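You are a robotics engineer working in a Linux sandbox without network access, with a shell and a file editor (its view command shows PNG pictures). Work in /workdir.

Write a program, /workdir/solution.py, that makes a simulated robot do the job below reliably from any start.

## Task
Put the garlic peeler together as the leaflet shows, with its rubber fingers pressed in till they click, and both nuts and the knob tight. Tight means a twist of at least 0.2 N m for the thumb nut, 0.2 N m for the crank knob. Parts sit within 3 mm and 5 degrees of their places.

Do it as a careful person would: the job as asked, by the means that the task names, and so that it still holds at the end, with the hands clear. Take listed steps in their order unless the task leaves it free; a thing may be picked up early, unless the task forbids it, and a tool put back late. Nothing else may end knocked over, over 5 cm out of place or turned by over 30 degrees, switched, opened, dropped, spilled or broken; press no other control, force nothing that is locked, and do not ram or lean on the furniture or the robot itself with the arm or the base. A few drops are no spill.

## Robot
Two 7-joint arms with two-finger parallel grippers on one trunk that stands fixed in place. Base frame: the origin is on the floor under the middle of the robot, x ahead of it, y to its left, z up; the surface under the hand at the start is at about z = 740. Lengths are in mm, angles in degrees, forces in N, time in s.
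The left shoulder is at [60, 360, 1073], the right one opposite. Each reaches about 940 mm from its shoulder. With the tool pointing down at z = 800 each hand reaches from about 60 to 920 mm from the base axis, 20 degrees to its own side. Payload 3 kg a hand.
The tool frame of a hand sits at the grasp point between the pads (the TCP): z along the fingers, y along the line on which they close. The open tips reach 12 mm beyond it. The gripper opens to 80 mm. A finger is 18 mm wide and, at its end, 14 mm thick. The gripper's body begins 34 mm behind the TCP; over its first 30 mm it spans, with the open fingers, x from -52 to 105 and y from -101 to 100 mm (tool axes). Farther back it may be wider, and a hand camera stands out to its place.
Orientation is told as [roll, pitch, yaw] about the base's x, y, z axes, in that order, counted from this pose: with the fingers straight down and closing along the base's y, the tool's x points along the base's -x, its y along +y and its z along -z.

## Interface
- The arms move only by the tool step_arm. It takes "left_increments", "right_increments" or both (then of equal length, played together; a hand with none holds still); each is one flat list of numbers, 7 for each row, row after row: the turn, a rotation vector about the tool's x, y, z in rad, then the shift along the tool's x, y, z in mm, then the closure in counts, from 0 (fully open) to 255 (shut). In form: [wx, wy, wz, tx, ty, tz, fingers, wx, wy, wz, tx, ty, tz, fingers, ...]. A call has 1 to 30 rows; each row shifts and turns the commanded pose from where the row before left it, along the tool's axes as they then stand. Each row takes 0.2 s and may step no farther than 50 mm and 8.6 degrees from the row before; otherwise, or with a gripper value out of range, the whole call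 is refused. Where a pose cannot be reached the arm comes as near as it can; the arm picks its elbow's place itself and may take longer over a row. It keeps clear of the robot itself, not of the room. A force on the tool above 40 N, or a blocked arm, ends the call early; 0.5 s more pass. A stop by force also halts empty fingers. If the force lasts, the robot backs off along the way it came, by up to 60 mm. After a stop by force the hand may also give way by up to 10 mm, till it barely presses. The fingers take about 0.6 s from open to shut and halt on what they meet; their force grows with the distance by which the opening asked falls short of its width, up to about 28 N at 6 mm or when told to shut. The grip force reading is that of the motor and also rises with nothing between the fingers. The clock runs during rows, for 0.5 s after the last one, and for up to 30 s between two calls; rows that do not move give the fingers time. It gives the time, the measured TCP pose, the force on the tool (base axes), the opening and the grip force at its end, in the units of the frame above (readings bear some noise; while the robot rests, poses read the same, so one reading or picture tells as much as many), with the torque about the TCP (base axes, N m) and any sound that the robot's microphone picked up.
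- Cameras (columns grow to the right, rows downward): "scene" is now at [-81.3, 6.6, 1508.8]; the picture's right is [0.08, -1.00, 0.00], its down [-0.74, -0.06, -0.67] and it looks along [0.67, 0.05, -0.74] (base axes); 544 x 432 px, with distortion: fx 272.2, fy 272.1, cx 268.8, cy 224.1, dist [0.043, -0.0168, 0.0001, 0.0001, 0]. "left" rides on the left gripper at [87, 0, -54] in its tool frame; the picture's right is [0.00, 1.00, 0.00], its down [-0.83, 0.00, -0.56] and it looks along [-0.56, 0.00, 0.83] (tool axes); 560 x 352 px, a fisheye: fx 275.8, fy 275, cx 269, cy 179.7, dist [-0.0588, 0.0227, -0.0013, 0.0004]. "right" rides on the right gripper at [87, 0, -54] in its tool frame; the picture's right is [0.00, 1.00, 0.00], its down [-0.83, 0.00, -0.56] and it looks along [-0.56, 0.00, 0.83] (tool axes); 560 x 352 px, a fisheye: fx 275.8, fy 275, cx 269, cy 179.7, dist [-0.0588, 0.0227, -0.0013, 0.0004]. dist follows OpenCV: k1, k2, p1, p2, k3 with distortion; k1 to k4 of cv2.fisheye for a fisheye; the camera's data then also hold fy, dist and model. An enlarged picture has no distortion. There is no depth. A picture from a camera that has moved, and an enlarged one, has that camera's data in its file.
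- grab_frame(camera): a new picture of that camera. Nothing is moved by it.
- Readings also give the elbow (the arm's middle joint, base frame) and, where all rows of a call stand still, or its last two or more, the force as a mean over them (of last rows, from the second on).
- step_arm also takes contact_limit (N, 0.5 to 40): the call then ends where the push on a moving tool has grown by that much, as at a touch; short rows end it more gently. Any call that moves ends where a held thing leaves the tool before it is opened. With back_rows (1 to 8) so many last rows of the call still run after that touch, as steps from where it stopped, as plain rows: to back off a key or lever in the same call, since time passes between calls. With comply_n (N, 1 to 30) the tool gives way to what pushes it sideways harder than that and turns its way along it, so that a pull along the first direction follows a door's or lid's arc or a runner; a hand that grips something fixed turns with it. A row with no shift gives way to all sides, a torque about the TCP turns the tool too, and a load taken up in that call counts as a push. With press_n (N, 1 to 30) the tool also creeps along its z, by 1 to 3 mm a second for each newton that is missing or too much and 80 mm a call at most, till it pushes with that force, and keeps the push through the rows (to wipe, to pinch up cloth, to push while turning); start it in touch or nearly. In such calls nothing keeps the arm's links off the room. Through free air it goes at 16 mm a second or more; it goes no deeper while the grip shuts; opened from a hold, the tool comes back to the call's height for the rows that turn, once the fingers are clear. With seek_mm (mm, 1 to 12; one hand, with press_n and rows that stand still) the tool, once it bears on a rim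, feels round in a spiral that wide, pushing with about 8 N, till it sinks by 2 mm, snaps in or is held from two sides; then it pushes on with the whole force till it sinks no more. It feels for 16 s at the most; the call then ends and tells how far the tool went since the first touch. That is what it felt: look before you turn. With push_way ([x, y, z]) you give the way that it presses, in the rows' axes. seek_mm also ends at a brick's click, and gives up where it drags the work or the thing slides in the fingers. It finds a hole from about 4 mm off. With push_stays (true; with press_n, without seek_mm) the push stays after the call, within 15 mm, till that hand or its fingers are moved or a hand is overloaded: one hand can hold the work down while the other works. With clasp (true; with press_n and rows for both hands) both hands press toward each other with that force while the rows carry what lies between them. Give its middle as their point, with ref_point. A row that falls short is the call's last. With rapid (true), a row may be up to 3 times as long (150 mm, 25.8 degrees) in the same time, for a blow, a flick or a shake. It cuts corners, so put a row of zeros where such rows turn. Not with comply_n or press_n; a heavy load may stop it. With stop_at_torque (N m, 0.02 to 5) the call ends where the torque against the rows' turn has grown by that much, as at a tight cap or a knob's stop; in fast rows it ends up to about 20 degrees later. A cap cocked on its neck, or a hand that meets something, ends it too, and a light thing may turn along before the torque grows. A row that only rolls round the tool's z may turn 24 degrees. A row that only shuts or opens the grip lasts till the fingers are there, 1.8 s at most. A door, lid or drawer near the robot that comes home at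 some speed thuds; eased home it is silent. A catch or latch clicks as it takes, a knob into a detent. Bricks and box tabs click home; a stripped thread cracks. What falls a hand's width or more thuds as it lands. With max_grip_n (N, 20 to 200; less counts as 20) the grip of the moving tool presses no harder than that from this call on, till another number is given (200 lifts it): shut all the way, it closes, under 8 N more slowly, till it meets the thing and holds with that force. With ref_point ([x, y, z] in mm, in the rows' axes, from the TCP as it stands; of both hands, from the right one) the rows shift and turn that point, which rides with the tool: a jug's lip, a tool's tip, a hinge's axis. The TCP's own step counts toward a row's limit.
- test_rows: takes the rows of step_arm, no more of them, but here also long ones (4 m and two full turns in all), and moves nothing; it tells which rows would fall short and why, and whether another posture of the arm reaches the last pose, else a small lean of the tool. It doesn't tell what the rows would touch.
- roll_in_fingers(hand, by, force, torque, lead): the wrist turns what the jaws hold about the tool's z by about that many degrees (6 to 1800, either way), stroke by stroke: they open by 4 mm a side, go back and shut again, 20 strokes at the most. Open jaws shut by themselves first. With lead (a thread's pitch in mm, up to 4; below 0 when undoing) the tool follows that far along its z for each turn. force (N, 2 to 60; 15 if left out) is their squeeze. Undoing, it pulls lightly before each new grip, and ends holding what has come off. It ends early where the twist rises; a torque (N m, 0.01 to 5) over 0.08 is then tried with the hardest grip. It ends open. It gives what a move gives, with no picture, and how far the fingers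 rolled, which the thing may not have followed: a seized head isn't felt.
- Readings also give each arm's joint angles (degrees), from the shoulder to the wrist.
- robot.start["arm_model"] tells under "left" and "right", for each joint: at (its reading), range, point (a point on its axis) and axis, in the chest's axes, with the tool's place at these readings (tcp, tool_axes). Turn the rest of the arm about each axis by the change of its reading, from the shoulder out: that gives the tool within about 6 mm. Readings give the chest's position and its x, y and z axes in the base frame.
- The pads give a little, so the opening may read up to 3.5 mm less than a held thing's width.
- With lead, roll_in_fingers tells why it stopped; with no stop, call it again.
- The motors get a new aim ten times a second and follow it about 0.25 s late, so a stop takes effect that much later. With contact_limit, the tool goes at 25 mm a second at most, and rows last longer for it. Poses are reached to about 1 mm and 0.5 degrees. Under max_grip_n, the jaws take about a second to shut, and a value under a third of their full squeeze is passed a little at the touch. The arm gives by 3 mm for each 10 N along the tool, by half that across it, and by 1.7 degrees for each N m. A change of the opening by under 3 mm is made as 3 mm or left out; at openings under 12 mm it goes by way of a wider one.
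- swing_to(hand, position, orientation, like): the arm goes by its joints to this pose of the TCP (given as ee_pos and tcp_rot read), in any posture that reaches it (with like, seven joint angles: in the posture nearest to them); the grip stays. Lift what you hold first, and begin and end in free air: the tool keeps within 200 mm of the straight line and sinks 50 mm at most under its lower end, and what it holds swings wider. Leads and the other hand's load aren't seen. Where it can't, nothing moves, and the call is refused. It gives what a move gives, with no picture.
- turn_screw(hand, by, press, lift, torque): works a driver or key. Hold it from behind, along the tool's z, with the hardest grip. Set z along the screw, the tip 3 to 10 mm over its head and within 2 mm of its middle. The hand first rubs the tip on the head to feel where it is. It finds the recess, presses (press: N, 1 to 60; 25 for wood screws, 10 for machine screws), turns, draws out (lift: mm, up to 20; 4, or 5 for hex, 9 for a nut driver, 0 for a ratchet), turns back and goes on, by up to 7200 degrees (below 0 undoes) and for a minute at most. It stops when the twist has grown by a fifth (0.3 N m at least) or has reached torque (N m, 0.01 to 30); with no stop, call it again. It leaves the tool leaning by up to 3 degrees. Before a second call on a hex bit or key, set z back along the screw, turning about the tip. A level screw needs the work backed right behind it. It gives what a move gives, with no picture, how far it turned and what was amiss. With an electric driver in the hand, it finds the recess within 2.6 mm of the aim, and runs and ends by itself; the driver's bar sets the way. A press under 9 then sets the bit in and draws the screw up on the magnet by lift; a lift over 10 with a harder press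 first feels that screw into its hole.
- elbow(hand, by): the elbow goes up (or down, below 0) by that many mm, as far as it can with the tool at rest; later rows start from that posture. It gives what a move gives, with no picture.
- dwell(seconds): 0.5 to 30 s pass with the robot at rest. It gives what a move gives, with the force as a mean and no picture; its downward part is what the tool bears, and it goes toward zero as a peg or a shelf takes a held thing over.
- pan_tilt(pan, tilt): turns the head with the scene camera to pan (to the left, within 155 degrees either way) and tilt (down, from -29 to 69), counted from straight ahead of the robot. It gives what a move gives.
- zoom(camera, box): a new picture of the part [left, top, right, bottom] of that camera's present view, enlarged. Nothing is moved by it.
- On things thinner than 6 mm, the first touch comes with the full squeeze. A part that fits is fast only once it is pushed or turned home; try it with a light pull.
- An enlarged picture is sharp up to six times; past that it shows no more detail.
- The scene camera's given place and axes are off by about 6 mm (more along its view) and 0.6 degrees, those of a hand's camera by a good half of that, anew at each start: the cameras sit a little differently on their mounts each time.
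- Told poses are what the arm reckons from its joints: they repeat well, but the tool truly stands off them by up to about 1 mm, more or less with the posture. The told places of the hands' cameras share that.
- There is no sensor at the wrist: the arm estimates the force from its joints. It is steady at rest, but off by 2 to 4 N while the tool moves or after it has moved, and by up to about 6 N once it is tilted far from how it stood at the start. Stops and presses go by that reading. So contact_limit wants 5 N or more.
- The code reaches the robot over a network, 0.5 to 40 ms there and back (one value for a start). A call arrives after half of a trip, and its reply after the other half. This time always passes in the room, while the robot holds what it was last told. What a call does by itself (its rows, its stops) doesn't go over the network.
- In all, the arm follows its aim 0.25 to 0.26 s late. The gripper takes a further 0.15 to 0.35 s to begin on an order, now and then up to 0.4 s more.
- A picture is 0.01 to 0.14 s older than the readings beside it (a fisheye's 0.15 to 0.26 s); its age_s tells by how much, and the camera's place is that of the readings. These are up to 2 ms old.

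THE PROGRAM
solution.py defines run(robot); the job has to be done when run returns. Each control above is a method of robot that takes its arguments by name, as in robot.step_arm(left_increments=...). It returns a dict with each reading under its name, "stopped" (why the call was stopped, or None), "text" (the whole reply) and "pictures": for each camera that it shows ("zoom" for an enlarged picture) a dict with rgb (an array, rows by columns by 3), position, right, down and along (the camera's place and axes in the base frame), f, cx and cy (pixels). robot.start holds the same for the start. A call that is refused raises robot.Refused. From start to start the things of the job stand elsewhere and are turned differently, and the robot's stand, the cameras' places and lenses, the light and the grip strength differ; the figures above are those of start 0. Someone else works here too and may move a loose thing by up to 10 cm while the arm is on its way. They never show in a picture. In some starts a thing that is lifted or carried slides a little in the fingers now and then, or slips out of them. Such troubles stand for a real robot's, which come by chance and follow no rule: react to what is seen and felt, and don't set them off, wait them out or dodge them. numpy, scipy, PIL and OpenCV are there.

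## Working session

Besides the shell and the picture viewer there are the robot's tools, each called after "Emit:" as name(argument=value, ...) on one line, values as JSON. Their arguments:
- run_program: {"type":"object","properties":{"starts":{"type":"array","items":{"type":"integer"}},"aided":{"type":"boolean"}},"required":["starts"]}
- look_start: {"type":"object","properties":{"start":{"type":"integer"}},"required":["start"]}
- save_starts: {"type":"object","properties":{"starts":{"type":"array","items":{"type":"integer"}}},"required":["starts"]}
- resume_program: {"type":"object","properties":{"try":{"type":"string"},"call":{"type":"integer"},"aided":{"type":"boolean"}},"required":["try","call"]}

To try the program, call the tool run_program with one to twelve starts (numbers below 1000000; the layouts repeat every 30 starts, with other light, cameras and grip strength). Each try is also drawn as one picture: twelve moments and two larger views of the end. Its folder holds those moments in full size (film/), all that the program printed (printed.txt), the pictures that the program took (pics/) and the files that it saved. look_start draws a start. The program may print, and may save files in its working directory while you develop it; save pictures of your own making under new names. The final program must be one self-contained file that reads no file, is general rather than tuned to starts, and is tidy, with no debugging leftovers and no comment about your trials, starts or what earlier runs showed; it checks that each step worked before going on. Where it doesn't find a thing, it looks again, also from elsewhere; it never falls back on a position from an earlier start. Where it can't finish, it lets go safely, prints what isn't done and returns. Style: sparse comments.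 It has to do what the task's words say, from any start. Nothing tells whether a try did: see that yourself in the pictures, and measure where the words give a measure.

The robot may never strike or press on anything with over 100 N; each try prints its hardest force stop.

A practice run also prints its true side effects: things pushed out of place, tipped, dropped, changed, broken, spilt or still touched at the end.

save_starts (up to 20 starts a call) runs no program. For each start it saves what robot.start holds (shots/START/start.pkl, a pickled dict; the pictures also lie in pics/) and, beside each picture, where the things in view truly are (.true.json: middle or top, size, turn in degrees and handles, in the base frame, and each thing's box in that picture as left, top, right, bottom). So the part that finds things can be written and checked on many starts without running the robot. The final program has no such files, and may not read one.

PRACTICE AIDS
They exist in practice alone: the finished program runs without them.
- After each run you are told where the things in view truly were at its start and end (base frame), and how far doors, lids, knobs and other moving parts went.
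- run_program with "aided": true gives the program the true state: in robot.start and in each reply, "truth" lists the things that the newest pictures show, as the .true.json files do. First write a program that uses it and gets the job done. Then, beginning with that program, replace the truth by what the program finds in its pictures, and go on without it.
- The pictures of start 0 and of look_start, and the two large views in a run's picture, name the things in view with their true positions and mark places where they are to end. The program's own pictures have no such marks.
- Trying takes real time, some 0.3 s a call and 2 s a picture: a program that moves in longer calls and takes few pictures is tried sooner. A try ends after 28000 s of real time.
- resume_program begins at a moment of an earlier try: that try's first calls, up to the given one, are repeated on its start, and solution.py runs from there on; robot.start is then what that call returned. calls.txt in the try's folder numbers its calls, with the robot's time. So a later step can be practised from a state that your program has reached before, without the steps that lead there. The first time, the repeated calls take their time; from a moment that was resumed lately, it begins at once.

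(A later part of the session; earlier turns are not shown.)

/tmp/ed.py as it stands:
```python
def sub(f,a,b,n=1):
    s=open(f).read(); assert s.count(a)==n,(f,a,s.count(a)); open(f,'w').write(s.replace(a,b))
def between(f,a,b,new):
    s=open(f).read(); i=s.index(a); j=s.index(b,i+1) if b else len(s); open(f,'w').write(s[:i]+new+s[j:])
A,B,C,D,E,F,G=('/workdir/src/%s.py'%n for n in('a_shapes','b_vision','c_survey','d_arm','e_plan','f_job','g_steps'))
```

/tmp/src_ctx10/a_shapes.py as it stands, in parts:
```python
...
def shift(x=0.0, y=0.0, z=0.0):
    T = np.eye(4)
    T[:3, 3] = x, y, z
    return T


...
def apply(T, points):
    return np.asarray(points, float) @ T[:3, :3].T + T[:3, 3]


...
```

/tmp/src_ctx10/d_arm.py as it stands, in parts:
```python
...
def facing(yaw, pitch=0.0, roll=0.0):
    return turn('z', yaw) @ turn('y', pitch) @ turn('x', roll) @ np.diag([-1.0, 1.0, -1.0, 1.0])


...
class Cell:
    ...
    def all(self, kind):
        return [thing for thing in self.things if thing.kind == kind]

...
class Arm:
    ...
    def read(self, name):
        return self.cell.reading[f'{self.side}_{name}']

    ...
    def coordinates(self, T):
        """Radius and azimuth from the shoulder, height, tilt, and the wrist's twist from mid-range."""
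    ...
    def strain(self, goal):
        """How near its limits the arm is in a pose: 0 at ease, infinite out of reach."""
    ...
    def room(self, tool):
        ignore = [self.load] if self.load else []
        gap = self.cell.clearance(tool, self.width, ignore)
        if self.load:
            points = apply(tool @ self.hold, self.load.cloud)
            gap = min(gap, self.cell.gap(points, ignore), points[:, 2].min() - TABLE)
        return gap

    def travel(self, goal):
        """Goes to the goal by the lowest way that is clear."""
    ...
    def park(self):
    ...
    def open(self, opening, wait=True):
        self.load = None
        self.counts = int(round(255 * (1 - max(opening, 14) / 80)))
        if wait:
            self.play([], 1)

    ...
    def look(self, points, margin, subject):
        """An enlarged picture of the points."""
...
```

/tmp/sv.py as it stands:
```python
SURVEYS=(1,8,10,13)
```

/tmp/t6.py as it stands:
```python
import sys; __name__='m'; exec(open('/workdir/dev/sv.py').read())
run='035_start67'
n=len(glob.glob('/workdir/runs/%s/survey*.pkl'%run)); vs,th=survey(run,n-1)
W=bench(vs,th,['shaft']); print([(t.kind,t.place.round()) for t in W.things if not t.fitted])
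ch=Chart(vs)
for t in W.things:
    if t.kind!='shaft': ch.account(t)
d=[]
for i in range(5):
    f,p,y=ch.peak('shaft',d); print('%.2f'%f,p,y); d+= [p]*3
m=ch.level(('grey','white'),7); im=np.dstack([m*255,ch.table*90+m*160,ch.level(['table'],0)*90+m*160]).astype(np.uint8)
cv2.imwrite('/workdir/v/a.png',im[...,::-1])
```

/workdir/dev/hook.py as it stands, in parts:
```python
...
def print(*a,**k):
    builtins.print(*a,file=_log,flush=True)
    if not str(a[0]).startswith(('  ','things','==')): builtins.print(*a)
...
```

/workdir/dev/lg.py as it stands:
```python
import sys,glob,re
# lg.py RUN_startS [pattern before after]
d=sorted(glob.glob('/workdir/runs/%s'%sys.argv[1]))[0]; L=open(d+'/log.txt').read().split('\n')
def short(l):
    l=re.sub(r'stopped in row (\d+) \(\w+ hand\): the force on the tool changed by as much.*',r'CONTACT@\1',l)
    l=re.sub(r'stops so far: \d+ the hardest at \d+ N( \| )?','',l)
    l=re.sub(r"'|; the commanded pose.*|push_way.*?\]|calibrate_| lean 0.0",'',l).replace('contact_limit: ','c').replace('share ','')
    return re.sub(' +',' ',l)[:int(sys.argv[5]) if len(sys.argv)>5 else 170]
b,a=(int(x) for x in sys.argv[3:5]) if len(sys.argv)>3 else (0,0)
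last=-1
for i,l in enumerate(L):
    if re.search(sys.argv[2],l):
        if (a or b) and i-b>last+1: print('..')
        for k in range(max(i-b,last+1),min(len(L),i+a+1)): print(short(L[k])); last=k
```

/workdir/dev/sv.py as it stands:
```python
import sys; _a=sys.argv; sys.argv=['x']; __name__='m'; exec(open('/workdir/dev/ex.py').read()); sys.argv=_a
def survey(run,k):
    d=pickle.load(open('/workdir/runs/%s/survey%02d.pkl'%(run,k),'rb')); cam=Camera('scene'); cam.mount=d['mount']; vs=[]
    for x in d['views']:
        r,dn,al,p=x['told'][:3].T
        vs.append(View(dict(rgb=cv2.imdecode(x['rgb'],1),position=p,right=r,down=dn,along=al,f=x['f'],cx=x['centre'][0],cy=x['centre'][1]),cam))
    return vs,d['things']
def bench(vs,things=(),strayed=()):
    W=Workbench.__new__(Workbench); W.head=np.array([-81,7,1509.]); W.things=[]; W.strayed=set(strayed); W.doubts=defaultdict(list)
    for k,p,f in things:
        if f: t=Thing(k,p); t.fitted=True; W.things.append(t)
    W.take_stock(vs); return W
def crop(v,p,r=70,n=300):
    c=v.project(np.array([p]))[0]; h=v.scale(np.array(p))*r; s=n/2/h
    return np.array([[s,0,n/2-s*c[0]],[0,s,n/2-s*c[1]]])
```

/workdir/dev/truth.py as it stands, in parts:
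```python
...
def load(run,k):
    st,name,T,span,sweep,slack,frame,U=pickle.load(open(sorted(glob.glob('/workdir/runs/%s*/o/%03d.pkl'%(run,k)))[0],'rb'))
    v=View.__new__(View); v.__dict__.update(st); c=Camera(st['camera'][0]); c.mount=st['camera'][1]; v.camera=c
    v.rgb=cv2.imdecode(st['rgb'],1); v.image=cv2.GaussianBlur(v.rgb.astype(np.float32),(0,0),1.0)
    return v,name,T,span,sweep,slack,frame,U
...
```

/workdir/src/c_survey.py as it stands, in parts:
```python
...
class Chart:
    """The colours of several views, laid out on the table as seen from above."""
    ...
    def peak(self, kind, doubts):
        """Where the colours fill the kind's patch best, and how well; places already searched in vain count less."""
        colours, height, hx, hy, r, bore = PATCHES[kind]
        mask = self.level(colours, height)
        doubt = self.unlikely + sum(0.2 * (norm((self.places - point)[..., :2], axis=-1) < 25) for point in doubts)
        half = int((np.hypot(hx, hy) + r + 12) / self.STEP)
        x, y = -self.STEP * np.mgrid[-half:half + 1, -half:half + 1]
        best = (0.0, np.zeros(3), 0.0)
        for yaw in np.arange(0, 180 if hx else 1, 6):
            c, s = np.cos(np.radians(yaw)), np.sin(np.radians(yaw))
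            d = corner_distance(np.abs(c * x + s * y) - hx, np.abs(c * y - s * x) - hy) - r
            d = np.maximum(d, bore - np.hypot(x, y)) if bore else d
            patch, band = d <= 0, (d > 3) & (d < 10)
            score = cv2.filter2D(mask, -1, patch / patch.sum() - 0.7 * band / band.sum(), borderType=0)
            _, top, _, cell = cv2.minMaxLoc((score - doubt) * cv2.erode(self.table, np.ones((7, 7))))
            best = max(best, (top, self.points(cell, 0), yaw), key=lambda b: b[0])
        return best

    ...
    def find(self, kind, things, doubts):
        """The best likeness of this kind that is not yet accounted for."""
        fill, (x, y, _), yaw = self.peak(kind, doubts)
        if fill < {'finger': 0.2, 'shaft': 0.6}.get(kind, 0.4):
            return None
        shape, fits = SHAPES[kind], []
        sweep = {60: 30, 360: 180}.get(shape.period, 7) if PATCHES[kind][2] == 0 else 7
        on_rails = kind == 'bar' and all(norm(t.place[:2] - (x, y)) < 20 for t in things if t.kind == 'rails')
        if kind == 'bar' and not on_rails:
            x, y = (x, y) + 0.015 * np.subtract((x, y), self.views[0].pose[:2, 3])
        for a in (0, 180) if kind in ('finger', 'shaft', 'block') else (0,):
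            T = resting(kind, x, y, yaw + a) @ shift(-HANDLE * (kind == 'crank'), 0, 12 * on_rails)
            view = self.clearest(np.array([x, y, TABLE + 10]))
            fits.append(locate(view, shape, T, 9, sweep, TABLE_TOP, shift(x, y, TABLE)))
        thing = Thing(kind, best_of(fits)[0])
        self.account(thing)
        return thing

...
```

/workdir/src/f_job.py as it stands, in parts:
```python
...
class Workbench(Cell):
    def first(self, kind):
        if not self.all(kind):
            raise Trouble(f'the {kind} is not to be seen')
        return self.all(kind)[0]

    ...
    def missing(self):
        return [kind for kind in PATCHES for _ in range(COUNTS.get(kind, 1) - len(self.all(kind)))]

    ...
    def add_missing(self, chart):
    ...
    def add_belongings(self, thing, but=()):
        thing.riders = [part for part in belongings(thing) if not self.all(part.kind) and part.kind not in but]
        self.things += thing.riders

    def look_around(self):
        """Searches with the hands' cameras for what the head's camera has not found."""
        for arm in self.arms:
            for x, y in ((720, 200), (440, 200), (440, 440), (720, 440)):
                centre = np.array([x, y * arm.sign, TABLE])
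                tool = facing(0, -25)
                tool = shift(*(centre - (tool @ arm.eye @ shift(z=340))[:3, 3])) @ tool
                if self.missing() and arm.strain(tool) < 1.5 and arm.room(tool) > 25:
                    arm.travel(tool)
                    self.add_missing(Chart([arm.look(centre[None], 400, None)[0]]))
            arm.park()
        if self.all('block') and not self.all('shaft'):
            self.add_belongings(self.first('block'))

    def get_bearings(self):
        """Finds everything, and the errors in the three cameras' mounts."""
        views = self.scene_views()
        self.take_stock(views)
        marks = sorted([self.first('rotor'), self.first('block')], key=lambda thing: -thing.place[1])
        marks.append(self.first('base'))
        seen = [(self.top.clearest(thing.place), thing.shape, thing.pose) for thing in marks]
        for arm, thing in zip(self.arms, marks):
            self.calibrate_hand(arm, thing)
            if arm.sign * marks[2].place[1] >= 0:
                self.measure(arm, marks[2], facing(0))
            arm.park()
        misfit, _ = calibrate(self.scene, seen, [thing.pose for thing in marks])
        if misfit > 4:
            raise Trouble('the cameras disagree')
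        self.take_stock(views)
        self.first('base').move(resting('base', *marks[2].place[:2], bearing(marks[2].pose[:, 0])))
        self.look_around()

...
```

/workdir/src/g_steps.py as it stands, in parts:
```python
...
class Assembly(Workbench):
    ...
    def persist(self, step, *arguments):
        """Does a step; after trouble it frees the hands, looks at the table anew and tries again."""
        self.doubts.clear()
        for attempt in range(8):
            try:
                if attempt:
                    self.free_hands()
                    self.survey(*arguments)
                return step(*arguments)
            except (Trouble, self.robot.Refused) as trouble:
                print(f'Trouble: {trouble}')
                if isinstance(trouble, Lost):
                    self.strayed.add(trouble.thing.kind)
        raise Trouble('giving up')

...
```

View /workdir/v/a.png

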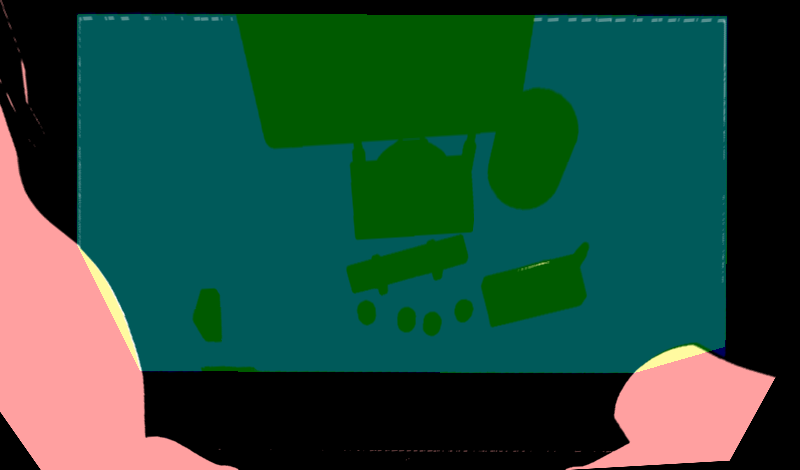

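```bash
cd /workdir; cat > /tmp/p5.py <<'EOF'
exec(open('/tmp/ed.py').read())
sub(C,'''            score = cv2.filter2D(mask, -1, patch / patch.sum() - 0.7 * band / band.sum(), borderType=0)
''','''            kernel = patch / patch.sum() - (1.4 if kind == 'shaft' else 0.7) * band / band.sum()
            score = cv2.filter2D(mask, -1, kernel, borderType=0)
''')
sub(C,'''        if fill < {'finger': 0.2, 'shaft': 0.6}.get(kind, 0.4):''','''        if fill < (0.2 if kind == 'finger' else 0.4):''')
between(F,'''    def look_around(self):''','''    def get_bearings(self):''','''    def look_around(self):
        """Searches from above and behind, with the hands' cameras, for what the head's camera has not found."""
        for arm in self.arms:
            for x, y in ((730, 90), (730, 400), (500, 520), (500, 150)):
                tool = shift(x, y * arm.sign, 980) @ facing(180)
                if self.missing() and arm.strain(tool) < 2 and arm.room(tool) > 25:
                    arm.travel(tool)
                    self.add_missing(Chart([arm.look(apply(tool @ arm.eye, [(0, 0, 300)]), 400, None)[0]]))
            arm.park()
        if self.all('block') and not self.all('shaft'):
            self.add_belongings(self.first('block'))

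''')
sub(G,"for attempt in range(8):","for attempt in range(12):")
EOF
python /tmp/p5.py; cat > /tmp/t7.py <<'EOF'
exec(open('/workdir/dev/truth.py').read())
for s in (0,4,7,11):
    class R: start=pickle.load(open(f'/workdir/shots/{s}/start.pkl','rb'))
    job=Assembly(R())
    for arm in job.arms:
        print(s,arm.side,[('%.1f'%arm.strain(shift(x,y*arm.sign,980)@facing(180)),int(arm.coordinates(shift(x,y*arm.sign,980)@facing(180))[5])) for x,y in ((730, 90), (730, 400), (500, 520), (500, 150))],
        [('%.1f'%arm.strain(shift(x,y*arm.sign,980)@facing(-140*arm.sign))) for x,y in ((730, 90), (730, 400), (500, 520), (500, 150))])
EOF
timeout 100 python /tmp/t7.py; timeout 100 python /tmp/t6.py
```

```text
0 left [('0.1', -113), ('0.2', -138), ('0.8', -154), ('0.1', -109)] ['0.0', '0.1', '0.1', '0.0']
0 right [('0.1', 113), ('0.2', 138), ('0.8', 154), ('0.1', 109)] ['0.0', '0.1', '0.1', '0.0']
4 left [('0.1', -113), ('0.2', -138), ('0.8', -154), ('0.1', -109)] ['0.0', '0.1', '0.1', '0.0']
4 right [('0.1', 113), ('0.2', 138), ('inf', 155), ('0.1', 109)] ['0.0', '0.1', '0.1', '0.0']
7 left [('0.1', -113), ('0.2', -138), ('0.8', -154), ('0.1', -109)] ['0.0', '0.1', '0.1', '0.0']
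7 right [('0.1', 113), ('0.2', 138), ('0.8', 154), ('0.1', 109)] ['0.0', '0.1', '0.1', '0.0']
11 left [('0.1', -113), ('0.2', -138), ('0.8', -154), ('0.1', -109)] ['0.0', '0.1', '0.1', '0.0']
11 right [('0.1', 113), ('0.2', 138), ('0.8', 154), ('0.1', 109)] ['0.0', '0.1', '0.1', '0.0']
[('leaflet', array([804.,  18., 740.])), ('bar', array([518., -13., 752.])), ('rails', array([518., -13., 740.])), ('block', array([ 471., -262.,  740.])), ('drum', array([ 716., -248.,  740.])), ('knob', array([415., -12., 740.])), ('bush', array([ 431., -124.,  740.])), ('nut', array([408., -62., 740.])), ('nut', array([430.,  67., 740.])), ('crank', array([458., 377., 740.]))]
0.27 [ 358. -560.  740.] 102
0.24 [ 340. -514.  740.] 120
0.22 [510. 604. 740.] 36
0.21 [478. 584. 740.] 30
0.21 [442. 566. 740.] 24
```

```bash
cd /workdir; sed -i 's/tool = shift(x, y \* arm.sign, 980) @ facing(180)/tool = shift(x, y * arm.sign, 980) @ facing(-168 * arm.sign)/; s/((730, 90), (730, 400), (500, 520), (500, 150))/((740, 110), (720, 420), (500, 480), (500, 150))/' src/f_job.py; grep -n "168" -B2 -A4 src/f_job.py; python dev/mk.py 16; timeout 100 python dev/mock.py 9
```

```text
72-        for arm in self.arms:
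73-            for x, y in ((740, 110), (720, 420), (500, 480), (500, 150)):
74:                tool = shift(x, y * arm.sign, 980) @ facing(-168 * arm.sign)
75-                if self.missing() and arm.strain(tool) < 2 and arm.room(tool) > 25:
76-                    arm.travel(tool)
77-                    self.add_missing(Chart([arm.look(apply(tool @ arm.eye, [(0, 0, 300)]), 400, None)[0]]))
78-            arm.park()
9 76s calls 489 zooms 143 t 1028 pa:l ro:l fi:r fi:l fi:l fi:l PUT fi:l fi:l PUT fi:r fi:r PUT fi:r sh:l dr:l ba:l PUT ba:r nu:l nu:r bu:l cr:l kn:r
```

Emit:
run_program(starts=[39,40,41,42,43,44,45,46,47,48], aided=true)

```text
start 39: the program ran to its end; ended at 1911 s after 785 calls; force stops 0; side effects: none; picture: runs/036_start39/film.png
truly, at the start (base frame, mm): peeler base middle [593.0, 144.0, 798.0], turned -99.0 degrees; skin pan middle [598.0, 462.0, 751.0], turned 88.0 degrees; peeler rotor middle [369.0, 378.0, 757.0], turned -130.0 degrees; drive shaft middle [390.0, -147.0, 790.0], turned -90.0 degrees; peeling drum middle [598.0, -93.0, 776.0], turned -95.0 degrees; bearing bar middle [455.0, 138.0, 757.0], turned -92.0 degrees; brass bush middle [595.0, 337.0, 749.0], turned -101.0 degrees; peeler crank middle [396.0, 513.0, 764.0], turned -151.0 degrees; rubber finger middle [339.0, -208.0, 747.0], turned -80.0 degrees; rubber finger middle [300.0, -58.0, 747.0], turned -142.0 degrees; rubber finger middle [375.0, 55.0, 747.0], turned 102.0 degrees; rubber finger middle [477.0, -46.0, 747.0], turned 110.0 degrees; rubber finger middle [433.0, -195.0, 747.0], turned -126.0 degrees; rubber finger middle [313.0, -149.0, 747.0], turned 71.0 degrees; thumb nut middle [506.0, 340.0, 748.0], turned 98.0 degrees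; thumb nut middle [319.0, 66.0, 748.0], turned -122.0 degrees
truly, at the end (base frame, mm): peeler base middle [592.0, 143.0, 798.0], turned -100.0 degrees; skin pan middle [592.0, 143.0, 766.0], turned -28.0 degrees; peeler rotor middle [592.0, 143.0, 782.0], turned -110.0 degrees; drive shaft middle [592.0, 143.0, 830.0], turned 11.0 degrees; peeling drum middle [593.0, 144.0, 794.0], turned 6.0 degrees; bearing bar middle [592.0, 143.0, 837.0], turned -100.0 degrees; brass bush middle [592.0, 143.0, 841.0], turned -142.0 degrees; peeler crank middle [599.0, 175.0, 874.0], turned 77.0 degrees; rubber finger middle [566.0, 175.0, 787.0], turned 8.0 degrees; rubber finger middle [632.0, 150.0, 787.0], turned 158.0 degrees; rubber finger middle [606.0, 182.0, 787.0], turned -79.0 degrees; rubber finger middle [578.0, 105.0, 787.0], turned 88.0 degrees; rubber finger middle [552.0, 136.0, 787.0], turned -30.0 degrees; rubber finger middle [618.0, 112.0, 787.0], turned 63.0 degrees; thumb nut middle [608.0, 240.0, 850.0], turned 29.0 degrees; thumb nut middle [576.0, 47.0, 850.0], turned 179.0 degrees
Trouble: the bar slipped out of the fingers
all done, real 3155

start 40: the program ran to its end; ended at 1837 s after 775 calls; force stops 0; side effects: none; picture: runs/036_start40/film.png
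truly, at the start (base frame, mm): peeler base middle [633.0, 147.0, 798.0], turned -95.0 degrees; skin pan middle [665.0, 378.0, 751.0], turned 11.0 degrees; peeler rotor middle [425.0, 400.0, 757.0], turned 109.0 degrees; drive shaft middle [440.0, -147.0, 790.0], turned -90.0 degrees; peeling drum middle [694.0, -194.0, 776.0], turned 50.0 degrees; bearing bar middle [508.0, 144.0, 757.0], turned -94.0 degrees; brass bush middle [432.0, 194.0, 749.0], turned -127.0 degrees; peeler crank middle [505.0, 551.0, 764.0], turned -124.0 degrees; rubber finger middle [393.0, -185.0, 747.0], turned -83.0 degrees; rubber finger middle [497.0, -88.0, 747.0], turned 38.0 degrees; rubber finger middle [380.0, 26.0, 747.0], turned 107.0 degrees; rubber finger middle [503.0, -234.0, 747.0], turned 155.0 degrees; rubber finger middle [419.0, -242.0, 747.0], turned 17.0 degrees; rubber finger middle [342.0, -10.0, 747.0], turned 173.0 degrees; thumb nut middle [444.0, 258.0, 748.0], turned -152.0 degrees; thumb nut middle [540.0, 416.0, 748.0], turned -133.0 degrees
truly, at the end (base frame, mm): peeler base middle [631.0, 146.0, 798.0], turned -96.0 degrees; skin pan middle [632.0, 146.0, 766.0], turned -12.0 degrees; peeler rotor middle [632.0, 147.0, 782.0], turned 0.0 degrees; drive shaft middle [631.0, 146.0, 830.0], turned 123.0 degrees; peeling drum middle [633.0, 146.0, 794.0], turned 111.0 degrees; bearing bar middle [631.0, 146.0, 837.0], turned -96.0 degrees; brass bush middle [632.0, 146.0, 841.0], turned 148.0 degrees; peeler crank middle [621.0, 115.0, 874.0], turned -109.0 degrees; rubber finger middle [673.0, 146.0, 787.0], turned 161.0 degrees; rubber finger middle [652.0, 182.0, 787.0], turned -101.0 degrees; rubber finger middle [652.0, 111.0, 787.0], turned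 167.0 degrees; rubber finger middle [611.0, 111.0, 787.0], turned 92.0 degrees; rubber finger middle [611.0, 182.0, 787.0], turned -17.0 degrees; rubber finger middle [591.0, 147.0, 787.0], turned -32.0 degrees; thumb nut middle [622.0, 49.0, 850.0], turned -173.0 degrees; thumb nut middle [641.0, 244.0, 850.0], turned 157.0 degrees
all done, real 3120

start 41: the program ran to its end; ended at 1825 s after 780 calls; force stops 0; side effects: none; picture: runs/036_start41/film.png
truly, at the start (base frame, mm): peeler base middle [630.0, 108.0, 798.0], turned -96.0 degrees; skin pan middle [614.0, 402.0, 751.0], turned -146.0 degrees; peeler rotor middle [379.0, 345.0, 757.0], turned 71.0 degrees; drive shaft middle [390.0, -197.0, 790.0], turned -90.0 degrees; peeling drum middle [605.0, -224.0, 776.0], turned 82.0 degrees; bearing bar middle [487.0, 68.0, 757.0], turned -88.0 degrees; brass bush middle [303.0, 134.0, 749.0], turned 101.0 degrees; peeler crank middle [441.0, 474.0, 764.0], turned -2.0 degrees; rubber finger middle [329.0, -128.0, 747.0], turned 102.0 degrees; rubber finger middle [414.0, -242.0, 747.0], turned -145.0 degrees; rubber finger middle [538.0, -55.0, 747.0], turned -104.0 degrees; rubber finger middle [295.0, -212.0, 747.0], turned 70.0 degrees; rubber finger middle [424.0, -283.0, 747.0], turned -144.0 degrees; rubber finger middle [320.0, -42.0, 747.0], turned 157.0 degrees; thumb nut middle [364.0, 225.0, 748.0], turned -156.0 degrees; thumb nut middle [498.0, 224.0, 748.0], turned 4.0 degrees
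truly, at the end (base frame, mm): peeler base middle [628.0, 108.0, 798.0], turned -97.0 degrees; skin pan middle [628.0, 107.0, 766.0], turned 176.0 degrees; peeler rotor middle [628.0, 107.0, 782.0], turned 129.0 degrees; drive shaft middle [628.0, 108.0, 830.0], turned 8.0 degrees; peeling drum middle [629.0, 107.0, 794.0], turned 140.0 degrees; bearing bar middle [628.0, 107.0, 837.0], turned -96.0 degrees; brass bush middle [628.0, 108.0, 841.0], turned 80.0 degrees; peeler crank middle [635.0, 140.0, 874.0], turned 77.0 degrees; rubber finger middle [654.0, 76.0, 787.0], turned -11.0 degrees; rubber finger middle [614.0, 69.0, 787.0], turned 89.0 degrees; rubber finger middle [669.0, 114.0, 787.0], turned 160.0 degrees; rubber finger middle [588.0, 101.0, 787.0], turned -9.0 degrees; rubber finger middle [602.0, 139.0, 787.0], turned -172.0 degrees; rubber finger middle [643.0, 146.0, 787.0], turned 99.0 degrees; thumb nut middle [617.0, 10.0, 850.0], turned -180.0 degrees; thumb nut middle [639.0, 205.0, 850.0], turned -15.0 degrees
all done, real 2996

start 42: the program ran to its end; ended at 1761 s after 752 calls; force stops 0; side effects: none; picture: runs/036_start42/film.png
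truly, at the start (base frame, mm): peeler base middle [607.0, 40.0, 798.0], turned -76.0 degrees; skin pan middle [723.0, 309.0, 751.0], turned 76.0 degrees; peeler rotor middle [355.0, 173.0, 757.0], turned -179.0 degrees; drive shaft middle [390.0, -297.0, 790.0], turned -90.0 degrees; peeling drum middle [601.0, -353.0, 776.0], turned -21.0 degrees; bearing bar middle [471.0, 8.0, 757.0], turned -92.0 degrees; brass bush middle [533.0, -177.0, 749.0], turned -35.0 degrees; peeler crank middle [409.0, 389.0, 764.0], turned -80.0 degrees; rubber finger middle [322.0, 65.0, 747.0], turned 13.0 degrees; rubber finger middle [486.0, -334.0, 747.0], turned -180.0 degrees; rubber finger middle [303.0, -95.0, 747.0], turned 166.0 degrees; rubber finger middle [454.0, -382.0, 747.0], turned 65.0 degrees; rubber finger middle [441.0, -308.0, 747.0], turned 78.0 degrees; rubber finger middle [352.0, -356.0, 747.0], turned 35.0 degrees; thumb nut middle [462.0, 246.0, 748.0], turned -37.0 degrees; thumb nut middle [589.0, -144.0, 748.0], turned 124.0 degrees
truly, at the end (base frame, mm): peeler base middle [607.0, 39.0, 798.0], turned -76.0 degrees; skin pan middle [607.0, 40.0, 766.0], turned 67.0 degrees; peeler rotor middle [607.0, 39.0, 782.0], turned -144.0 degrees; drive shaft middle [607.0, 39.0, 830.0], turned -24.0 degrees; peeling drum middle [607.0, 40.0, 794.0], turned 100.0 degrees; bearing bar middle [607.0, 39.0, 837.0], turned -76.0 degrees; brass bush middle [606.0, 39.0, 841.0], turned -6.0 degrees; peeler crank middle [613.0, 7.0, 874.0], turned -78.0 degrees; rubber finger middle [640.0, 64.0, 787.0], turned -105.0 degrees; rubber finger middle [569.0, 56.0, 787.0], turned 33.0 degrees; rubber finger middle [602.0, 80.0, 787.0], turned 128.0 degrees;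 rubber finger middle [644.0, 23.0, 787.0], turned -68.0 degrees; rubber finger middle [574.0, 15.0, 787.0], turned 61.0 degrees; rubber finger middle [611.0, -1.0, 787.0], turned 139.0 degrees; thumb nut middle [631.0, -56.0, 850.0], turned -62.0 degrees; thumb nut middle [583.0, 134.0, 850.0], turned 129.0 degrees
all done, real 2878

start 43: the program ran to its end; ended at 2007 s after 927 calls; force stops 1, the hardest at 40 N; side effects: none; picture: runs/036_start43/film.png
truly, at the start (base frame, mm): peeler base middle [577.0, 37.0, 798.0], turned -93.0 degrees; skin pan middle [548.0, 337.0, 751.0], turned -84.0 degrees; peeler rotor middle [342.0, 298.0, 757.0], turned -82.0 degrees; drive shaft middle [382.0, -241.0, 790.0], turned -86.0 degrees; peeling drum middle [552.0, -179.0, 776.0], turned 91.0 degrees; bearing bar middle [389.0, 57.0, 757.0], turned -92.0 degrees; brass bush middle [320.0, 89.0, 749.0], turned 11.0 degrees; peeler crank middle [412.0, 469.0, 764.0], turned 19.0 degrees; rubber finger middle [276.0, 24.0, 747.0], turned 120.0 degrees; rubber finger middle [275.0, -94.0, 747.0], turned 153.0 degrees; rubber finger middle [266.0, -279.0, 747.0], turned 167.0 degrees; rubber finger middle [241.0, -29.0, 747.0], turned 107.0 degrees; rubber finger middle [371.0, -321.0, 747.0], turned -46.0 degrees; rubber finger middle [282.0, -59.0, 747.0], turned 167.0 degrees; thumb nut middle [591.0, 220.0, 748.0], turned 100.0 degrees; thumb nut middle [294.0, 158.0, 748.0], turned -175.0 degrees
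truly, at the end (base frame, mm): peeler base middle [575.0, 38.0, 798.0], turned -93.0 degrees; skin pan middle [575.0, 38.0, 766.0], turned -121.0 degrees; peeler rotor middle [575.0, 38.0, 782.0], turned -153.0 degrees; drive shaft middle [575.0, 38.0, 830.0], turned -33.0 degrees; peeling drum middle [576.0, 38.0, 794.0], turned 139.0 degrees; bearing bar middle [575.0, 37.0, 837.0], turned -92.0 degrees; brass bush middle [622.0, 67.0, 818.0], turned 176.0 degrees; peeler crank middle [412.0, 469.0, 764.0], turned 19.0 degrees; rubber finger middle [611.0, 56.0, 787.0], turned -124.0 degrees; rubber finger middle [609.0, 15.0, 787.0], turned 96.0 degrees; rubber finger middle [538.0, 19.0, 787.0], turned 70.0 degrees; rubber finger middle [572.0, -3.0, 787.0], turned -54.0 degrees; rubber finger middle [540.0, 60.0, 787.0], turned -48.0 degrees; rubber finger middle [577.0, 79.0, 787.0], turned 134.0 degrees; thumb nut middle [579.0, 136.0, 850.0], turned 90.0 degrees; thumb nut middle [570.0, -60.0, 850.0], turned 121.0 degrees
Trouble: the pan does not go in
Trouble: the finger could not be gripped
Trouble: the bush slipped out of the fingers
Trouble: the bush is out of reach
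Trouble: the bush is out of reach
Trouble: the bush is out of reach
Trouble: the bush is out of reach
Trouble: the bush is out of reach
Trouble: the bush is out of reach
Trouble: the bush is out of reach
Trouble: the bush is out of reach
Trouble: the bush is out of reach
Trouble: the bush is out of reach
Trouble: the bush is out of reach
step 13 Traceback (most recent call last):
  File "solution.py", line 2017, in run
    job.persist(_traced(job.fit),STEPS[i])
    ~~~~~~~~~~~^^^^^^^^^^^^^^^^^^^^^^^^^^^
  File "solution.py", line 1876, in persist
    raise Trouble('giving up')
<run_path>.Trouble: giving up

start 44: the program ran to its end; ended at 1951 s after 822 calls; force stops 0; side effects: none; picture: runs/036_start44/film.png
truly, at the start (base frame, mm): peeler base middle [684.0, -71.0, 798.0], turned -85.0 degrees; skin pan middle [750.0, 175.0, 751.0], turned 60.0 degrees; peeler rotor middle [526.0, 172.0, 757.0], turned -87.0 degrees; drive shaft middle [526.0, -384.0, 790.0], turned -88.0 degrees; peeling drum middle [671.0, -287.0, 776.0], turned -97.0 degrees; bearing bar middle [556.0, -51.0, 757.0], turned -94.0 degrees; brass bush middle [423.0, 269.0, 749.0], turned -50.0 degrees; peeler crank middle [583.0, 370.0, 764.0], turned -66.0 degrees; rubber finger middle [419.0, -323.0, 747.0], turned 148.0 degrees; rubber finger middle [467.0, -161.0, 747.0], turned 3.0 degrees; rubber finger middle [642.0, -401.0, 747.0], turned -93.0 degrees; rubber finger middle [490.0, -1.0, 747.0], turned 69.0 degrees; rubber finger middle [505.0, -151.0, 747.0], turned 89.0 degrees; rubber finger middle [394.0, -215.0, 747.0], turned -40.0 degrees; thumb nut middle [427.0, -273.0, 748.0], turned -84.0 degrees; thumb nut middle [414.0, -135.0, 748.0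], turned -178.0 degrees
truly, at the end (base frame, mm): peeler base middle [683.0, -72.0, 798.0], turned -86.0 degrees; skin pan middle [683.0, -71.0, 766.0], turned 91.0 degrees; peeler rotor middle [683.0, -72.0, 782.0], turned 83.0 degrees; drive shaft middle [683.0, -71.0, 830.0], turned 145.0 degrees; peeling drum middle [683.0, -72.0, 794.0], turned -134.0 degrees; bearing bar middle [683.0, -71.0, 837.0], turned 94.0 degrees; brass bush middle [683.0, -71.0, 841.0], turned -90.0 degrees; peeler crank middle [682.0, -39.0, 874.0], turned 92.0 degrees; rubber finger middle [689.0, -31.0, 787.0], turned 99.0 degrees; rubber finger middle [646.0, -87.0, 787.0], turned 0.0 degrees; rubber finger middle [721.0, -56.0, 787.0], turned -139.0 degrees; rubber finger middle [651.0, -47.0, 787.0], turned -178.0 degrees; rubber finger middle [716.0, -97.0, 787.0], turned 7.0 degrees; rubber finger middle [678.0, -112.0, 787.0], turned -65.0 degrees; thumb nut middle [675.0, 26.0, 850.0], turned -43.0 degrees; thumb nut middle [691.0, -169.0, 850.0], turned 168.0 degrees
Trouble: the finger slipped out of the fingers
Trouble: the crank slipped out of the fingers
all done, real 3194

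start 45: the program ran to its end; ended at 2096 s after 918 calls; force stops 0; side effects: none; picture: runs/036_start45/film.png
truly, at the start (base frame, mm): peeler base middle [707.0, 45.0, 798.0], turned -79.0 degrees; skin pan middle [721.0, 377.0, 751.0], turned -123.0 degrees; peeler rotor middle [507.0, 308.0, 757.0], turned 97.0 degrees; drive shaft middle [496.0, -187.0, 790.0], turned -89.0 degrees; peeling drum middle [650.0, -238.0, 776.0], turned 87.0 degrees; bearing bar middle [579.0, 89.0, 757.0], turned -93.0 degrees; brass bush middle [504.0, 202.0, 749.0], turned -34.0 degrees; peeler crank middle [544.0, 531.0, 764.0], turned 50.0 degrees; rubber finger middle [621.0, -129.0, 747.0], turned 57.0 degrees; rubber finger middle [473.0, 126.0, 747.0], turned -4.0 degrees; rubber finger middle [403.0, -245.0, 747.0], turned 1.0 degrees; rubber finger middle [450.0, 3.0, 747.0], turned 18.0 degrees; rubber finger middle [401.0, -54.0, 747.0], turned -98.0 degrees; rubber finger middle [501.0, -269.0, 747.0], turned 103.0 degrees; thumb nut middle [664.0, 212.0, 748.0], turned -5.0 degrees; thumb nut middle [580.0, -70.0, 748.0], turned -50.0 degrees
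truly, at the end (base frame, mm): peeler base middle [707.0, 45.0, 798.0], turned -79.0 degrees; skin pan middle [707.0, 45.0, 766.0], turned -160.0 degrees; peeler rotor middle [707.0, 45.0, 782.0], turned -92.0 degrees; drive shaft middle [707.0, 45.0, 830.0], turned 89.0 degrees; peeling drum middle [707.0, 46.0, 794.0], turned -54.0 degrees; bearing bar middle [707.0, 45.0, 837.0], turned 101.0 degrees; brass bush middle [707.0, 44.0, 841.0], turned -39.0 degrees; peeler crank middle [703.0, 77.0, 874.0], turned 95.0 degrees; rubber finger middle [742.0, 23.0, 787.0], turned -26.0 degrees; rubber finger middle [708.0, 86.0, 787.0], turned 121.0 degrees; rubber finger middle [671.0, 25.0, 787.0], turned 180.0 degrees; rubber finger middle [706.0, 4.0, 787.0], turned -138.0 degrees; rubber finger middle [672.0, 66.0, 787.0], turned -64.0 degrees; rubber finger middle [743.0, 64.0, 787.0], turned 46.0 degrees; thumb nut middle [689.0, 141.0, 850.0], turned -22.0 degrees; thumb nut middle [725.0, -51.0, 850.0], turned -8.0 degrees
Trouble: the finger slipped out of the fingers
Trouble: the shaft is not where it was
Trouble: the shaft is not where it was
Trouble: the shaft is not where it was
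all done, real 3435

start 46: the program ran to its end; ended at 1858 s after 781 calls; force stops 0; side effects: none; picture: runs/036_start46/film.png
truly, at the start (base frame, mm): peeler base middle [574.0, 155.0, 798.0], turned -93.0 degrees; skin pan middle [636.0, 427.0, 751.0], turned 10.0 degrees; peeler rotor middle [448.0, 406.0, 757.0], turned -80.0 degrees; drive shaft middle [405.0, -136.0, 790.0], turned -87.0 degrees; peeling drum middle [548.0, -161.0, 776.0], turned -94.0 degrees; bearing bar middle [463.0, 150.0, 757.0], turned -90.0 degrees; brass bush middle [401.0, 295.0, 749.0], turned 80.0 degrees; peeler crank middle [359.0, 578.0, 764.0], turned 14.0 degrees; rubber finger middle [315.0, -111.0, 747.0], turned -102.0 degrees; rubber finger middle [537.0, 4.0, 747.0], turned 79.0 degrees; rubber finger middle [310.0, 105.0, 747.0], turned -138.0 degrees; rubber finger middle [669.0, -98.0, 747.0], turned -121.0 degrees; rubber finger middle [611.0, -9.0, 747.0], turned 82.0 degrees; rubber finger middle [321.0, -43.0, 747.0], turned 36.0 degrees; thumb nut middle [387.0, 239.0, 748.0], turned -16.0 degrees; thumb nut middle [403.0, 96.0, 748.0], turned -39.0 degrees
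truly, at the end (base frame, mm): peeler base middle [573.0, 154.0, 798.0], turned -94.0 degrees; skin pan middle [574.0, 154.0, 766.0], turned -55.0 degrees; peeler rotor middle [573.0, 154.0, 782.0], turned 75.0 degrees; peeling drum middle [574.0, 154.0, 794.0], turned -50.0 degrees; bearing bar middle [573.0, 155.0, 837.0], turned 86.0 degrees; brass bush middle [573.0, 154.0, 841.0], turned 63.0 degrees; peeler crank middle [576.0, 187.0, 874.0], turned 82.0 degrees; rubber finger middle [613.0, 165.0, 787.0], turned 155.0 degrees; rubber finger middle [534.0, 143.0, 787.0], turned -135.0 degrees; rubber finger middle [584.0, 194.0, 787.0], turned -49.0 degrees; rubber finger middle [563.0, 114.0, 787.0], turned -137.0 degrees; thumb nut middle [567.0, 56.0, 850.0], turned -57.0 degrees; thumb nut middle [579.0, 252.0, 850.0], turned -146.0 degrees; crank knob middle [572.0, 155.0, 872.0], turned 38.0 degrees
all done, real 3176

start 47: the program ran to its end; ended at 1986 s after 854 calls; force stops 0; side effects: none; picture: runs/036_start47/film.png
truly, at the start (base frame, mm): peeler base middle [620.0, 162.0, 798.0], turned -88.0 degrees; skin pan middle [655.0, 450.0, 751.0], turned 100.0 degrees; peeler rotor middle [475.0, 367.0, 757.0], turned -178.0 degrees; drive shaft middle [440.0, -147.0, 790.0], turned -90.0 degrees; peeling drum middle [650.0, -159.0, 776.0], turned -86.0 degrees; bearing bar middle [513.0, 150.0, 757.0], turned -90.0 degrees; brass bush middle [366.0, 71.0, 749.0], turned 16.0 degrees; peeler crank middle [441.0, 493.0, 764.0], turned 122.0 degrees; rubber finger middle [348.0, 161.0, 747.0], turned 167.0 degrees; rubber finger middle [468.0, 231.0, 747.0], turned -62.0 degrees; rubber finger middle [520.0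, -65.0, 747.0], turned -25.0 degrees; rubber finger middle [496.0, -111.0, 747.0], turned 66.0 degrees; rubber finger middle [471.0, 71.0, 747.0], turned -144.0 degrees; rubber finger middle [722.0, 35.0, 747.0], turned 61.0 degrees; thumb nut middle [397.0, 266.0, 748.0], turned -86.0 degrees; thumb nut middle [369.0, -102.0, 748.0], turned 92.0 degrees
truly, at the end (base frame, mm): peeler base middle [619.0, 162.0, 798.0], turned -88.0 degrees; skin pan middle [619.0, 162.0, 766.0], turned 45.0 degrees; peeler rotor middle [619.0, 162.0, 782.0], turned 137.0 degrees; drive shaft middle [619.0, 162.0, 830.0], turned -43.0 degrees; peeling drum middle [620.0, 161.0, 794.0], turned 75.0 degrees; bearing bar middle [619.0, 161.0, 837.0], turned -88.0 degrees; brass bush middle [619.0, 162.0, 841.0], turned 3.0 degrees; peeler crank middle [623.0, 194.0, 874.0], turned 83.0 degrees; rubber finger middle [649.0, 134.0, 787.0], turned -69.0 degrees; rubber finger middle [658.0, 174.0, 787.0], turned -20.0 degrees; rubber finger middle [629.0, 202.0, 787.0], turned 47.0 degrees; rubber finger middle [589.0, 190.0, 787.0], turned -87.0 degrees; rubber finger middle [580.0, 150.0, 787.0], turned -146.0 degrees; rubber finger middle [610.0, 122.0, 787.0], turned -47.0 degrees; thumb nut middle [623.0, 64.0, 850.0], turned -119.0 degrees; thumb nut middle [615.0, 260.0, 850.0], turned 44.0 degrees
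Trouble: the bar slipped out of the fingers
Trouble: the crank slipped out of the fingers
all done, real 3352

start 48: the program ran to its end; ended at 1923 s after 848 calls; force stops 0; side effects: none; picture: runs/036_start48/film.png
truly, at the start (base frame, mm): peeler base middle [660.0, -100.0, 798.0], turned -104.0 degrees; skin pan middle [680.0, 150.0, 751.0], turned 95.0 degrees; peeler rotor middle [444.0, 137.0, 757.0], turned 177.0 degrees; drive shaft middle [440.0, -397.0, 790.0], turned -90.0 degrees; peeling drum middle [670.0, -372.0, 776.0], turned 68.0 degrees; bearing bar middle [501.0, -65.0, 757.0], turned -100.0 degrees; brass bush middle [456.0, 329.0, 749.0], turned 12.0 degrees; peeler crank middle [649.0, 313.0, 764.0], turned 85.0 degrees; rubber finger middle [533.0, -253.0, 747.0], turned 84.0 degrees; rubber finger middle [558.0, -392.0, 747.0], turned -147.0 degrees; rubber finger middle [372.0, -169.0, 747.0], turned -179.0 degrees; rubber finger middle [509.0, -288.0, 747.0], turned 65.0 degrees; rubber finger middle [409.0, -188.0, 747.0], turned 30.0 degrees; rubber finger middle [398.0, -479.0, 747.0], turned -78.0 degrees; thumb nut middle [348.0, -272.0, 748.0], turned 9.0 degrees; thumb nut middle [408.0, -30.0, 748.0], turned -137.0 degrees
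truly, at the end (base frame, mm): peeler base middle [658.0, -100.0, 798.0], turned -105.0 degrees; skin pan middle [659.0, -101.0, 766.0], turned 110.0 degrees; peeler rotor middle [659.0, -100.0, 782.0], turned -57.0 degrees; drive shaft middle [658.0, -100.0, 830.0], turned 64.0 degrees; peeling drum middle [658.0, -101.0, 794.0], turned 57.0 degrees; bearing bar middle [658.0, -101.0, 837.0], turned -105.0 degrees; brass bush middle [658.0, -100.0, 841.0], turned -35.0 degrees; peeler crank middle [669.0, -70.0, 874.0], turned 70.0 degrees; rubber finger middle [636.0, -66.0, 787.0], turned 105.0 degrees; rubber finger middle [700.0, -98.0, 787.0], turned 136.0 degrees; rubber finger middle [640.0, -137.0, 787.0], turned -130.0 degrees; rubber finger middle [681.0, -135.0, 787.0], turned 106.0 degrees; rubber finger middle [677.0, -64.0, 787.0], turned -165.0 degrees; rubber finger middle [618.0, -103.0, 787.0], turned 175.0 degrees; thumb nut middle [633.0, -195.0, 850.0], turned 87.0 degrees; thumb nut middle [684.0, -6.0, 850.0], turned -150.0 degrees
Trouble: the rotor is not where it was
Trouble: the finger slipped out of the fingers
all done, real 3141
```

```bash
cd /workdir; python dev/lg.py 036_start43 'bush slipped' 10 6 200 | head -40; python dev/lg.py 036_start43 'pan does not go' 36 4 200 | head -60
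```

```text
..
 both 0.84 d[ 0.1 -0.1 -0. ] -> [319.9 87.2 740. ] yaw 59.6
 #673 t1506 r {c9} p[319.7 87.0 764.1] e[-0.7 0.1 -0.4] F[2 1 2] w38.1 
 > grasp bush [320. 87. 740.] w26.2/28.0 cost 0.0 gap 28.0
 [152] r check_hold bush 0.98 d[ 0.1 0. -0.1] r[ 0.1 -0.2 0. ] -> [320.4 86.8 779.5] yaw 59.6
 TRUTH {name: brass bush, centre: [596.0, 97.0, 902.0], yaw: 27.0, tilt: 0, foot_top_z: [893.0, 911.0]}
 [153] r spot bearing 0.94 d[-1.6 0.8 0.3] r[-0. 0. 0.] -> [575.2 36.3 832.3] yaw 87.1
 TRUTH {name: drive shaft, centre: [574.0, 37.0, 830.0], yaw: -33.0, tilt: 1, foot_top_z: [786.0, 874.0]}
 TRUTH {name: brass bush, centre: [619.0, 68.0, 820.0], yaw: 178.0, tilt: 85, foot_top_z: [804.0, 835.0]}
 #681 t1516 r p[577.1 40.6 907.9] e[2.0 4.5 1.7] F[1 1 0] w0.0 stopped in row 4 (right hand): the held thing left the tool
 travel failed: goal [650. 38. 906. -0. 0. -10.] at [654. 38. 908. -0. 0. -10.] joints [24.7, 29.9, 14.5, 102.6, -9.5, 48.9, -28.8] strain 0.00
 !! Lost(the bush slipped out of the fingers) check_load:890 < play:880 < travel:978 < _trav:2024 < insert:1707 < fit:1816
Trouble: the bush slipped out of the fingers
 TRUTH {name: brass bush, centre: [622.0, 67.0, 818.0], yaw: 176.0, tilt: 76, foot_top_z: [800.0, 836.0]}
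 [154] l spot bush 0.22 d[ 2.2 -3.2 -3. ] r[ 3.1 -1. 0. ] -> [578.5 38.3 829. ] yaw 87.1 lean 3.3
 [155] l spot bush 0.27 d[ 4.7 -0.4 -0.6] r[ 3. 0.2 -0. ] -> [575.7 41. 831.4] yaw 87.1 lean 11.0
 [156] l spot bush 0.21 d[ 3.8 -5.1 -3.2] r[ 2.4 0.6 -0. ] -> [580.8 39.7 829.5] yaw 87.0 lean 5.6
 [157] l spot bush 0.22 d[ 1.7 -4.6 -4.7] r[ 0.9 -4.1 0. ] -> [579.8 37.1 827.1] yaw 87.1 lean 4.0
 [158] l spot bush 0.21 d[ 6.3 -2.7 -2.9] r[0.7 0.1 0. ] -> [578.2 42.8 830. ] yaw 87.1 lean 7.9
..
 [4] l spot rotor 0.92 d[-1.5 2.3 1.6] r[-0.2 -0.3 0. ] -> [341.4 298.7 741.6] yaw -22.7 lean 0.3
 calib left misfit 0.14 [ 1.16 -1.76 0.61] [-0.04 0.03 -0.18] [342.7 298.4 740.1] yaw -22.6
 [5] l spot base 0.88 d[ 4.2 -10.3 -0.1] r[-0. 0. -0.2] -> [578.1 37.6 739.8] yaw 86.8
 [6] r spot block 0.99 d[-0.2 -7.1 0.1] r[-0.1 -0.3 -0.3] -> [ 377.9 -177.1 740. ] yaw -86.2 lean 0.3
 [7] r spot block 1.00 d[-3.1 -2.3 0.8] r[ 0.2 -0.2 -0.1] -> [ 374.9 -179.4 740.8] yaw -86.2 lean 0.3
 [8] r spot block 1.00 d[-0.3 -2.2 0.1] r[ 0.1 -0.1 0. ] -> [ 374.6 -181.6 740.1] yaw -86.2 lean 0.2
 [9] r spot block 1.00 d[ 4.2 -3.1 -0.6] r[-0.1 0.2 0.1] -> [ 378.8 -184.7 739.4] yaw -86.2 lean 0.2
 calib right misfit 0.11 [-2.66 2.38 1.06] [ 0.04 -0.1 -0.06] [ 378.5 -181. 740.1] yaw -86.2
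 calib scene misfit 0.75 [ 4.42 -10.5 -7.58] [-0.52 0.35 0.3 ] [339.3 303.9 740. ] yaw -22.2
 > things [(leaflet, [704, 84]), (base, [578, 38]), (bar, [389, 57]), (rails, [389, 57]), (block, [378, -180]), (shaft, [383, -242]), (rotor, [343, 298]), (pan, [547, 336]), (drum, [547, -178]), (fing
== step 0 pan call 31 t 66 real 102
 [10] r spot pan 0.89 d[ 1. -0.4 -0.2] r[-0. -0. 0.] -> [548.2 335.4 739.8] yaw -4.5
 [11] r spot pan 0.85 d[0.3 0.1 0.1] r[ 0. 0. -0.] -> [548.5 335.4 739.9] yaw 130.5
 both 0.87 d[-0.1 -0.1 0.1] -> [548.3 335.4 740. ] yaw 130.5
 #40 t95 r {c9} p[490.1 285.9 760.1] e[-0.7 0.3 -0.1] F[0 1 1] w14.1 
 TRUTH {name: skin pan, centre: [546.0, 334.0, 751.0], yaw: -85.0, tilt: 0, foot_top_z: [740.0, 762.0]}
 > grasp pan [548. 335. 740.] w4.2/1.5 cost 0.0 gap 23.5
 [12] r check_hold pan 0.82 d[ 0.4 1.4 -0.2] r[ 0.1 -0.2 0.1] -> [547.6 333.8 779.7] yaw 130.4 lean 0.4
 TRUTH {name: skin pan, centre: [612.0, 85.0, 906.0], yaw: -124.0, tilt: 2, foot_top_z: [891.0, 921.0]}
 [13] r spot boss 0.99 d[-0.4 -1.2 0.1] r[ 0. -0. 0.] -> [577.7 36.4 740.1] yaw 86.8
 TRUTH {name: skin pan, centre: [578.0, 38.0, 801.0], yaw: -125.0, tilt: 2, foot_top_z: [786.0, 815.0]}
 [14] r check_hold pan 0.75 d[1.3 2.1 0.1] r[-0.4 1.6 -2.2] -> [576.1 36.1 790.8] yaw 88.4 lean 2.2
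 #52 t112 r {c9} p[503.8 43.2 784.5] e[-1.1 0.9 10.7] F[-1 0 1] w3.5 CONTACT@7
 > lower left [-1. 0.7 9.7] tilt 0.4 F[-1.0, 0.4, 0.8]
 [15] r check_hold pan 0.75 d[ 4.1 -0.1 0.1] r[ 0.3 -0.7 -3.1] -> [577.8 36.1 791.9] yaw 89.8 lean 0.7
 TRUTH {name: skin pan, centre: [626.0, 46.0, 859.0], yaw: -129.0, tilt: 0, foot_top_z: [847.0, 870.0]}
 [16] r spot boss 0.90 d[-0.4 -0.3 0.1] r[ 0. -0. 0.] -> [577.3 36.2 740.1] yaw 86.8
 [17] r check_hold pan 0.72 d[ 1.4 -0.3 0.1] r[-0.1 -0.4 -1. ] -> [577.2 35.5 792.2] yaw 87.9
 #61 t125 r {c9} p[504.1 47.9 784.5] e[-0.8 0.3 10.9] F[-1 1 2] w3.5 CONTACT@8
 > lower left [-0.6 0.6 9.5] tilt 0.5 F[-0.6, 1.2, 1.7]
 [18] r check_hold pan 0.75 d[ 1.4 -0.3 0.1] r[ 0.1 -0.1 -1.1] -> [578.2 35.4 790.8] yaw 87.7 lean 0.5
 TRUTH {name: skin pan, centre: [604.0, 83.0, 909.0], yaw: -117.0, tilt: 0, foot_top_z: [897.0, 920.0]}
 [19] r spot boss 1.00 d[0.2 0.2 0.2] r[ 0. -0. 0.] -> [577.5 36.4 740.2] yaw 86.8
 [20] r check_hold pan 0.79 d[-1.3 -0. 0.1] r[-0.1 0.3 1. ] -> [577.2 35.5 791.5] yaw 100.7 lean 0.5
 #71 t139 r {c9} p[503.5 28.7 784.2] e[-1.2 0.1 10.0] F[-2 1 -1] w3.5 CONTACT@9
 > lower left [-0.6 0.4 9.3] tilt 0.7 F[-2.0, 0.6, -1.1]
 !! Trouble(the pan does not go in) insert:1719 < fit:1816
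Trouble: the pan does not go in
 TRUTH {name: skin pan, centre: [549.0, 337.0, 790.0], yaw: -72.0, tilt: 0, foot_top_z: [778.0, 801.0]}
 #77 t156 r {c9} p[502.5 279.2 762.8] e[1.3 0.1 3.2] F[-1 0 5] w3.5 
 > lower left [1.8 0.2 1.5] tilt 0.4 F[-0.8, -0.1, 4.9]
 > put down at [548. 335. 740.]
```

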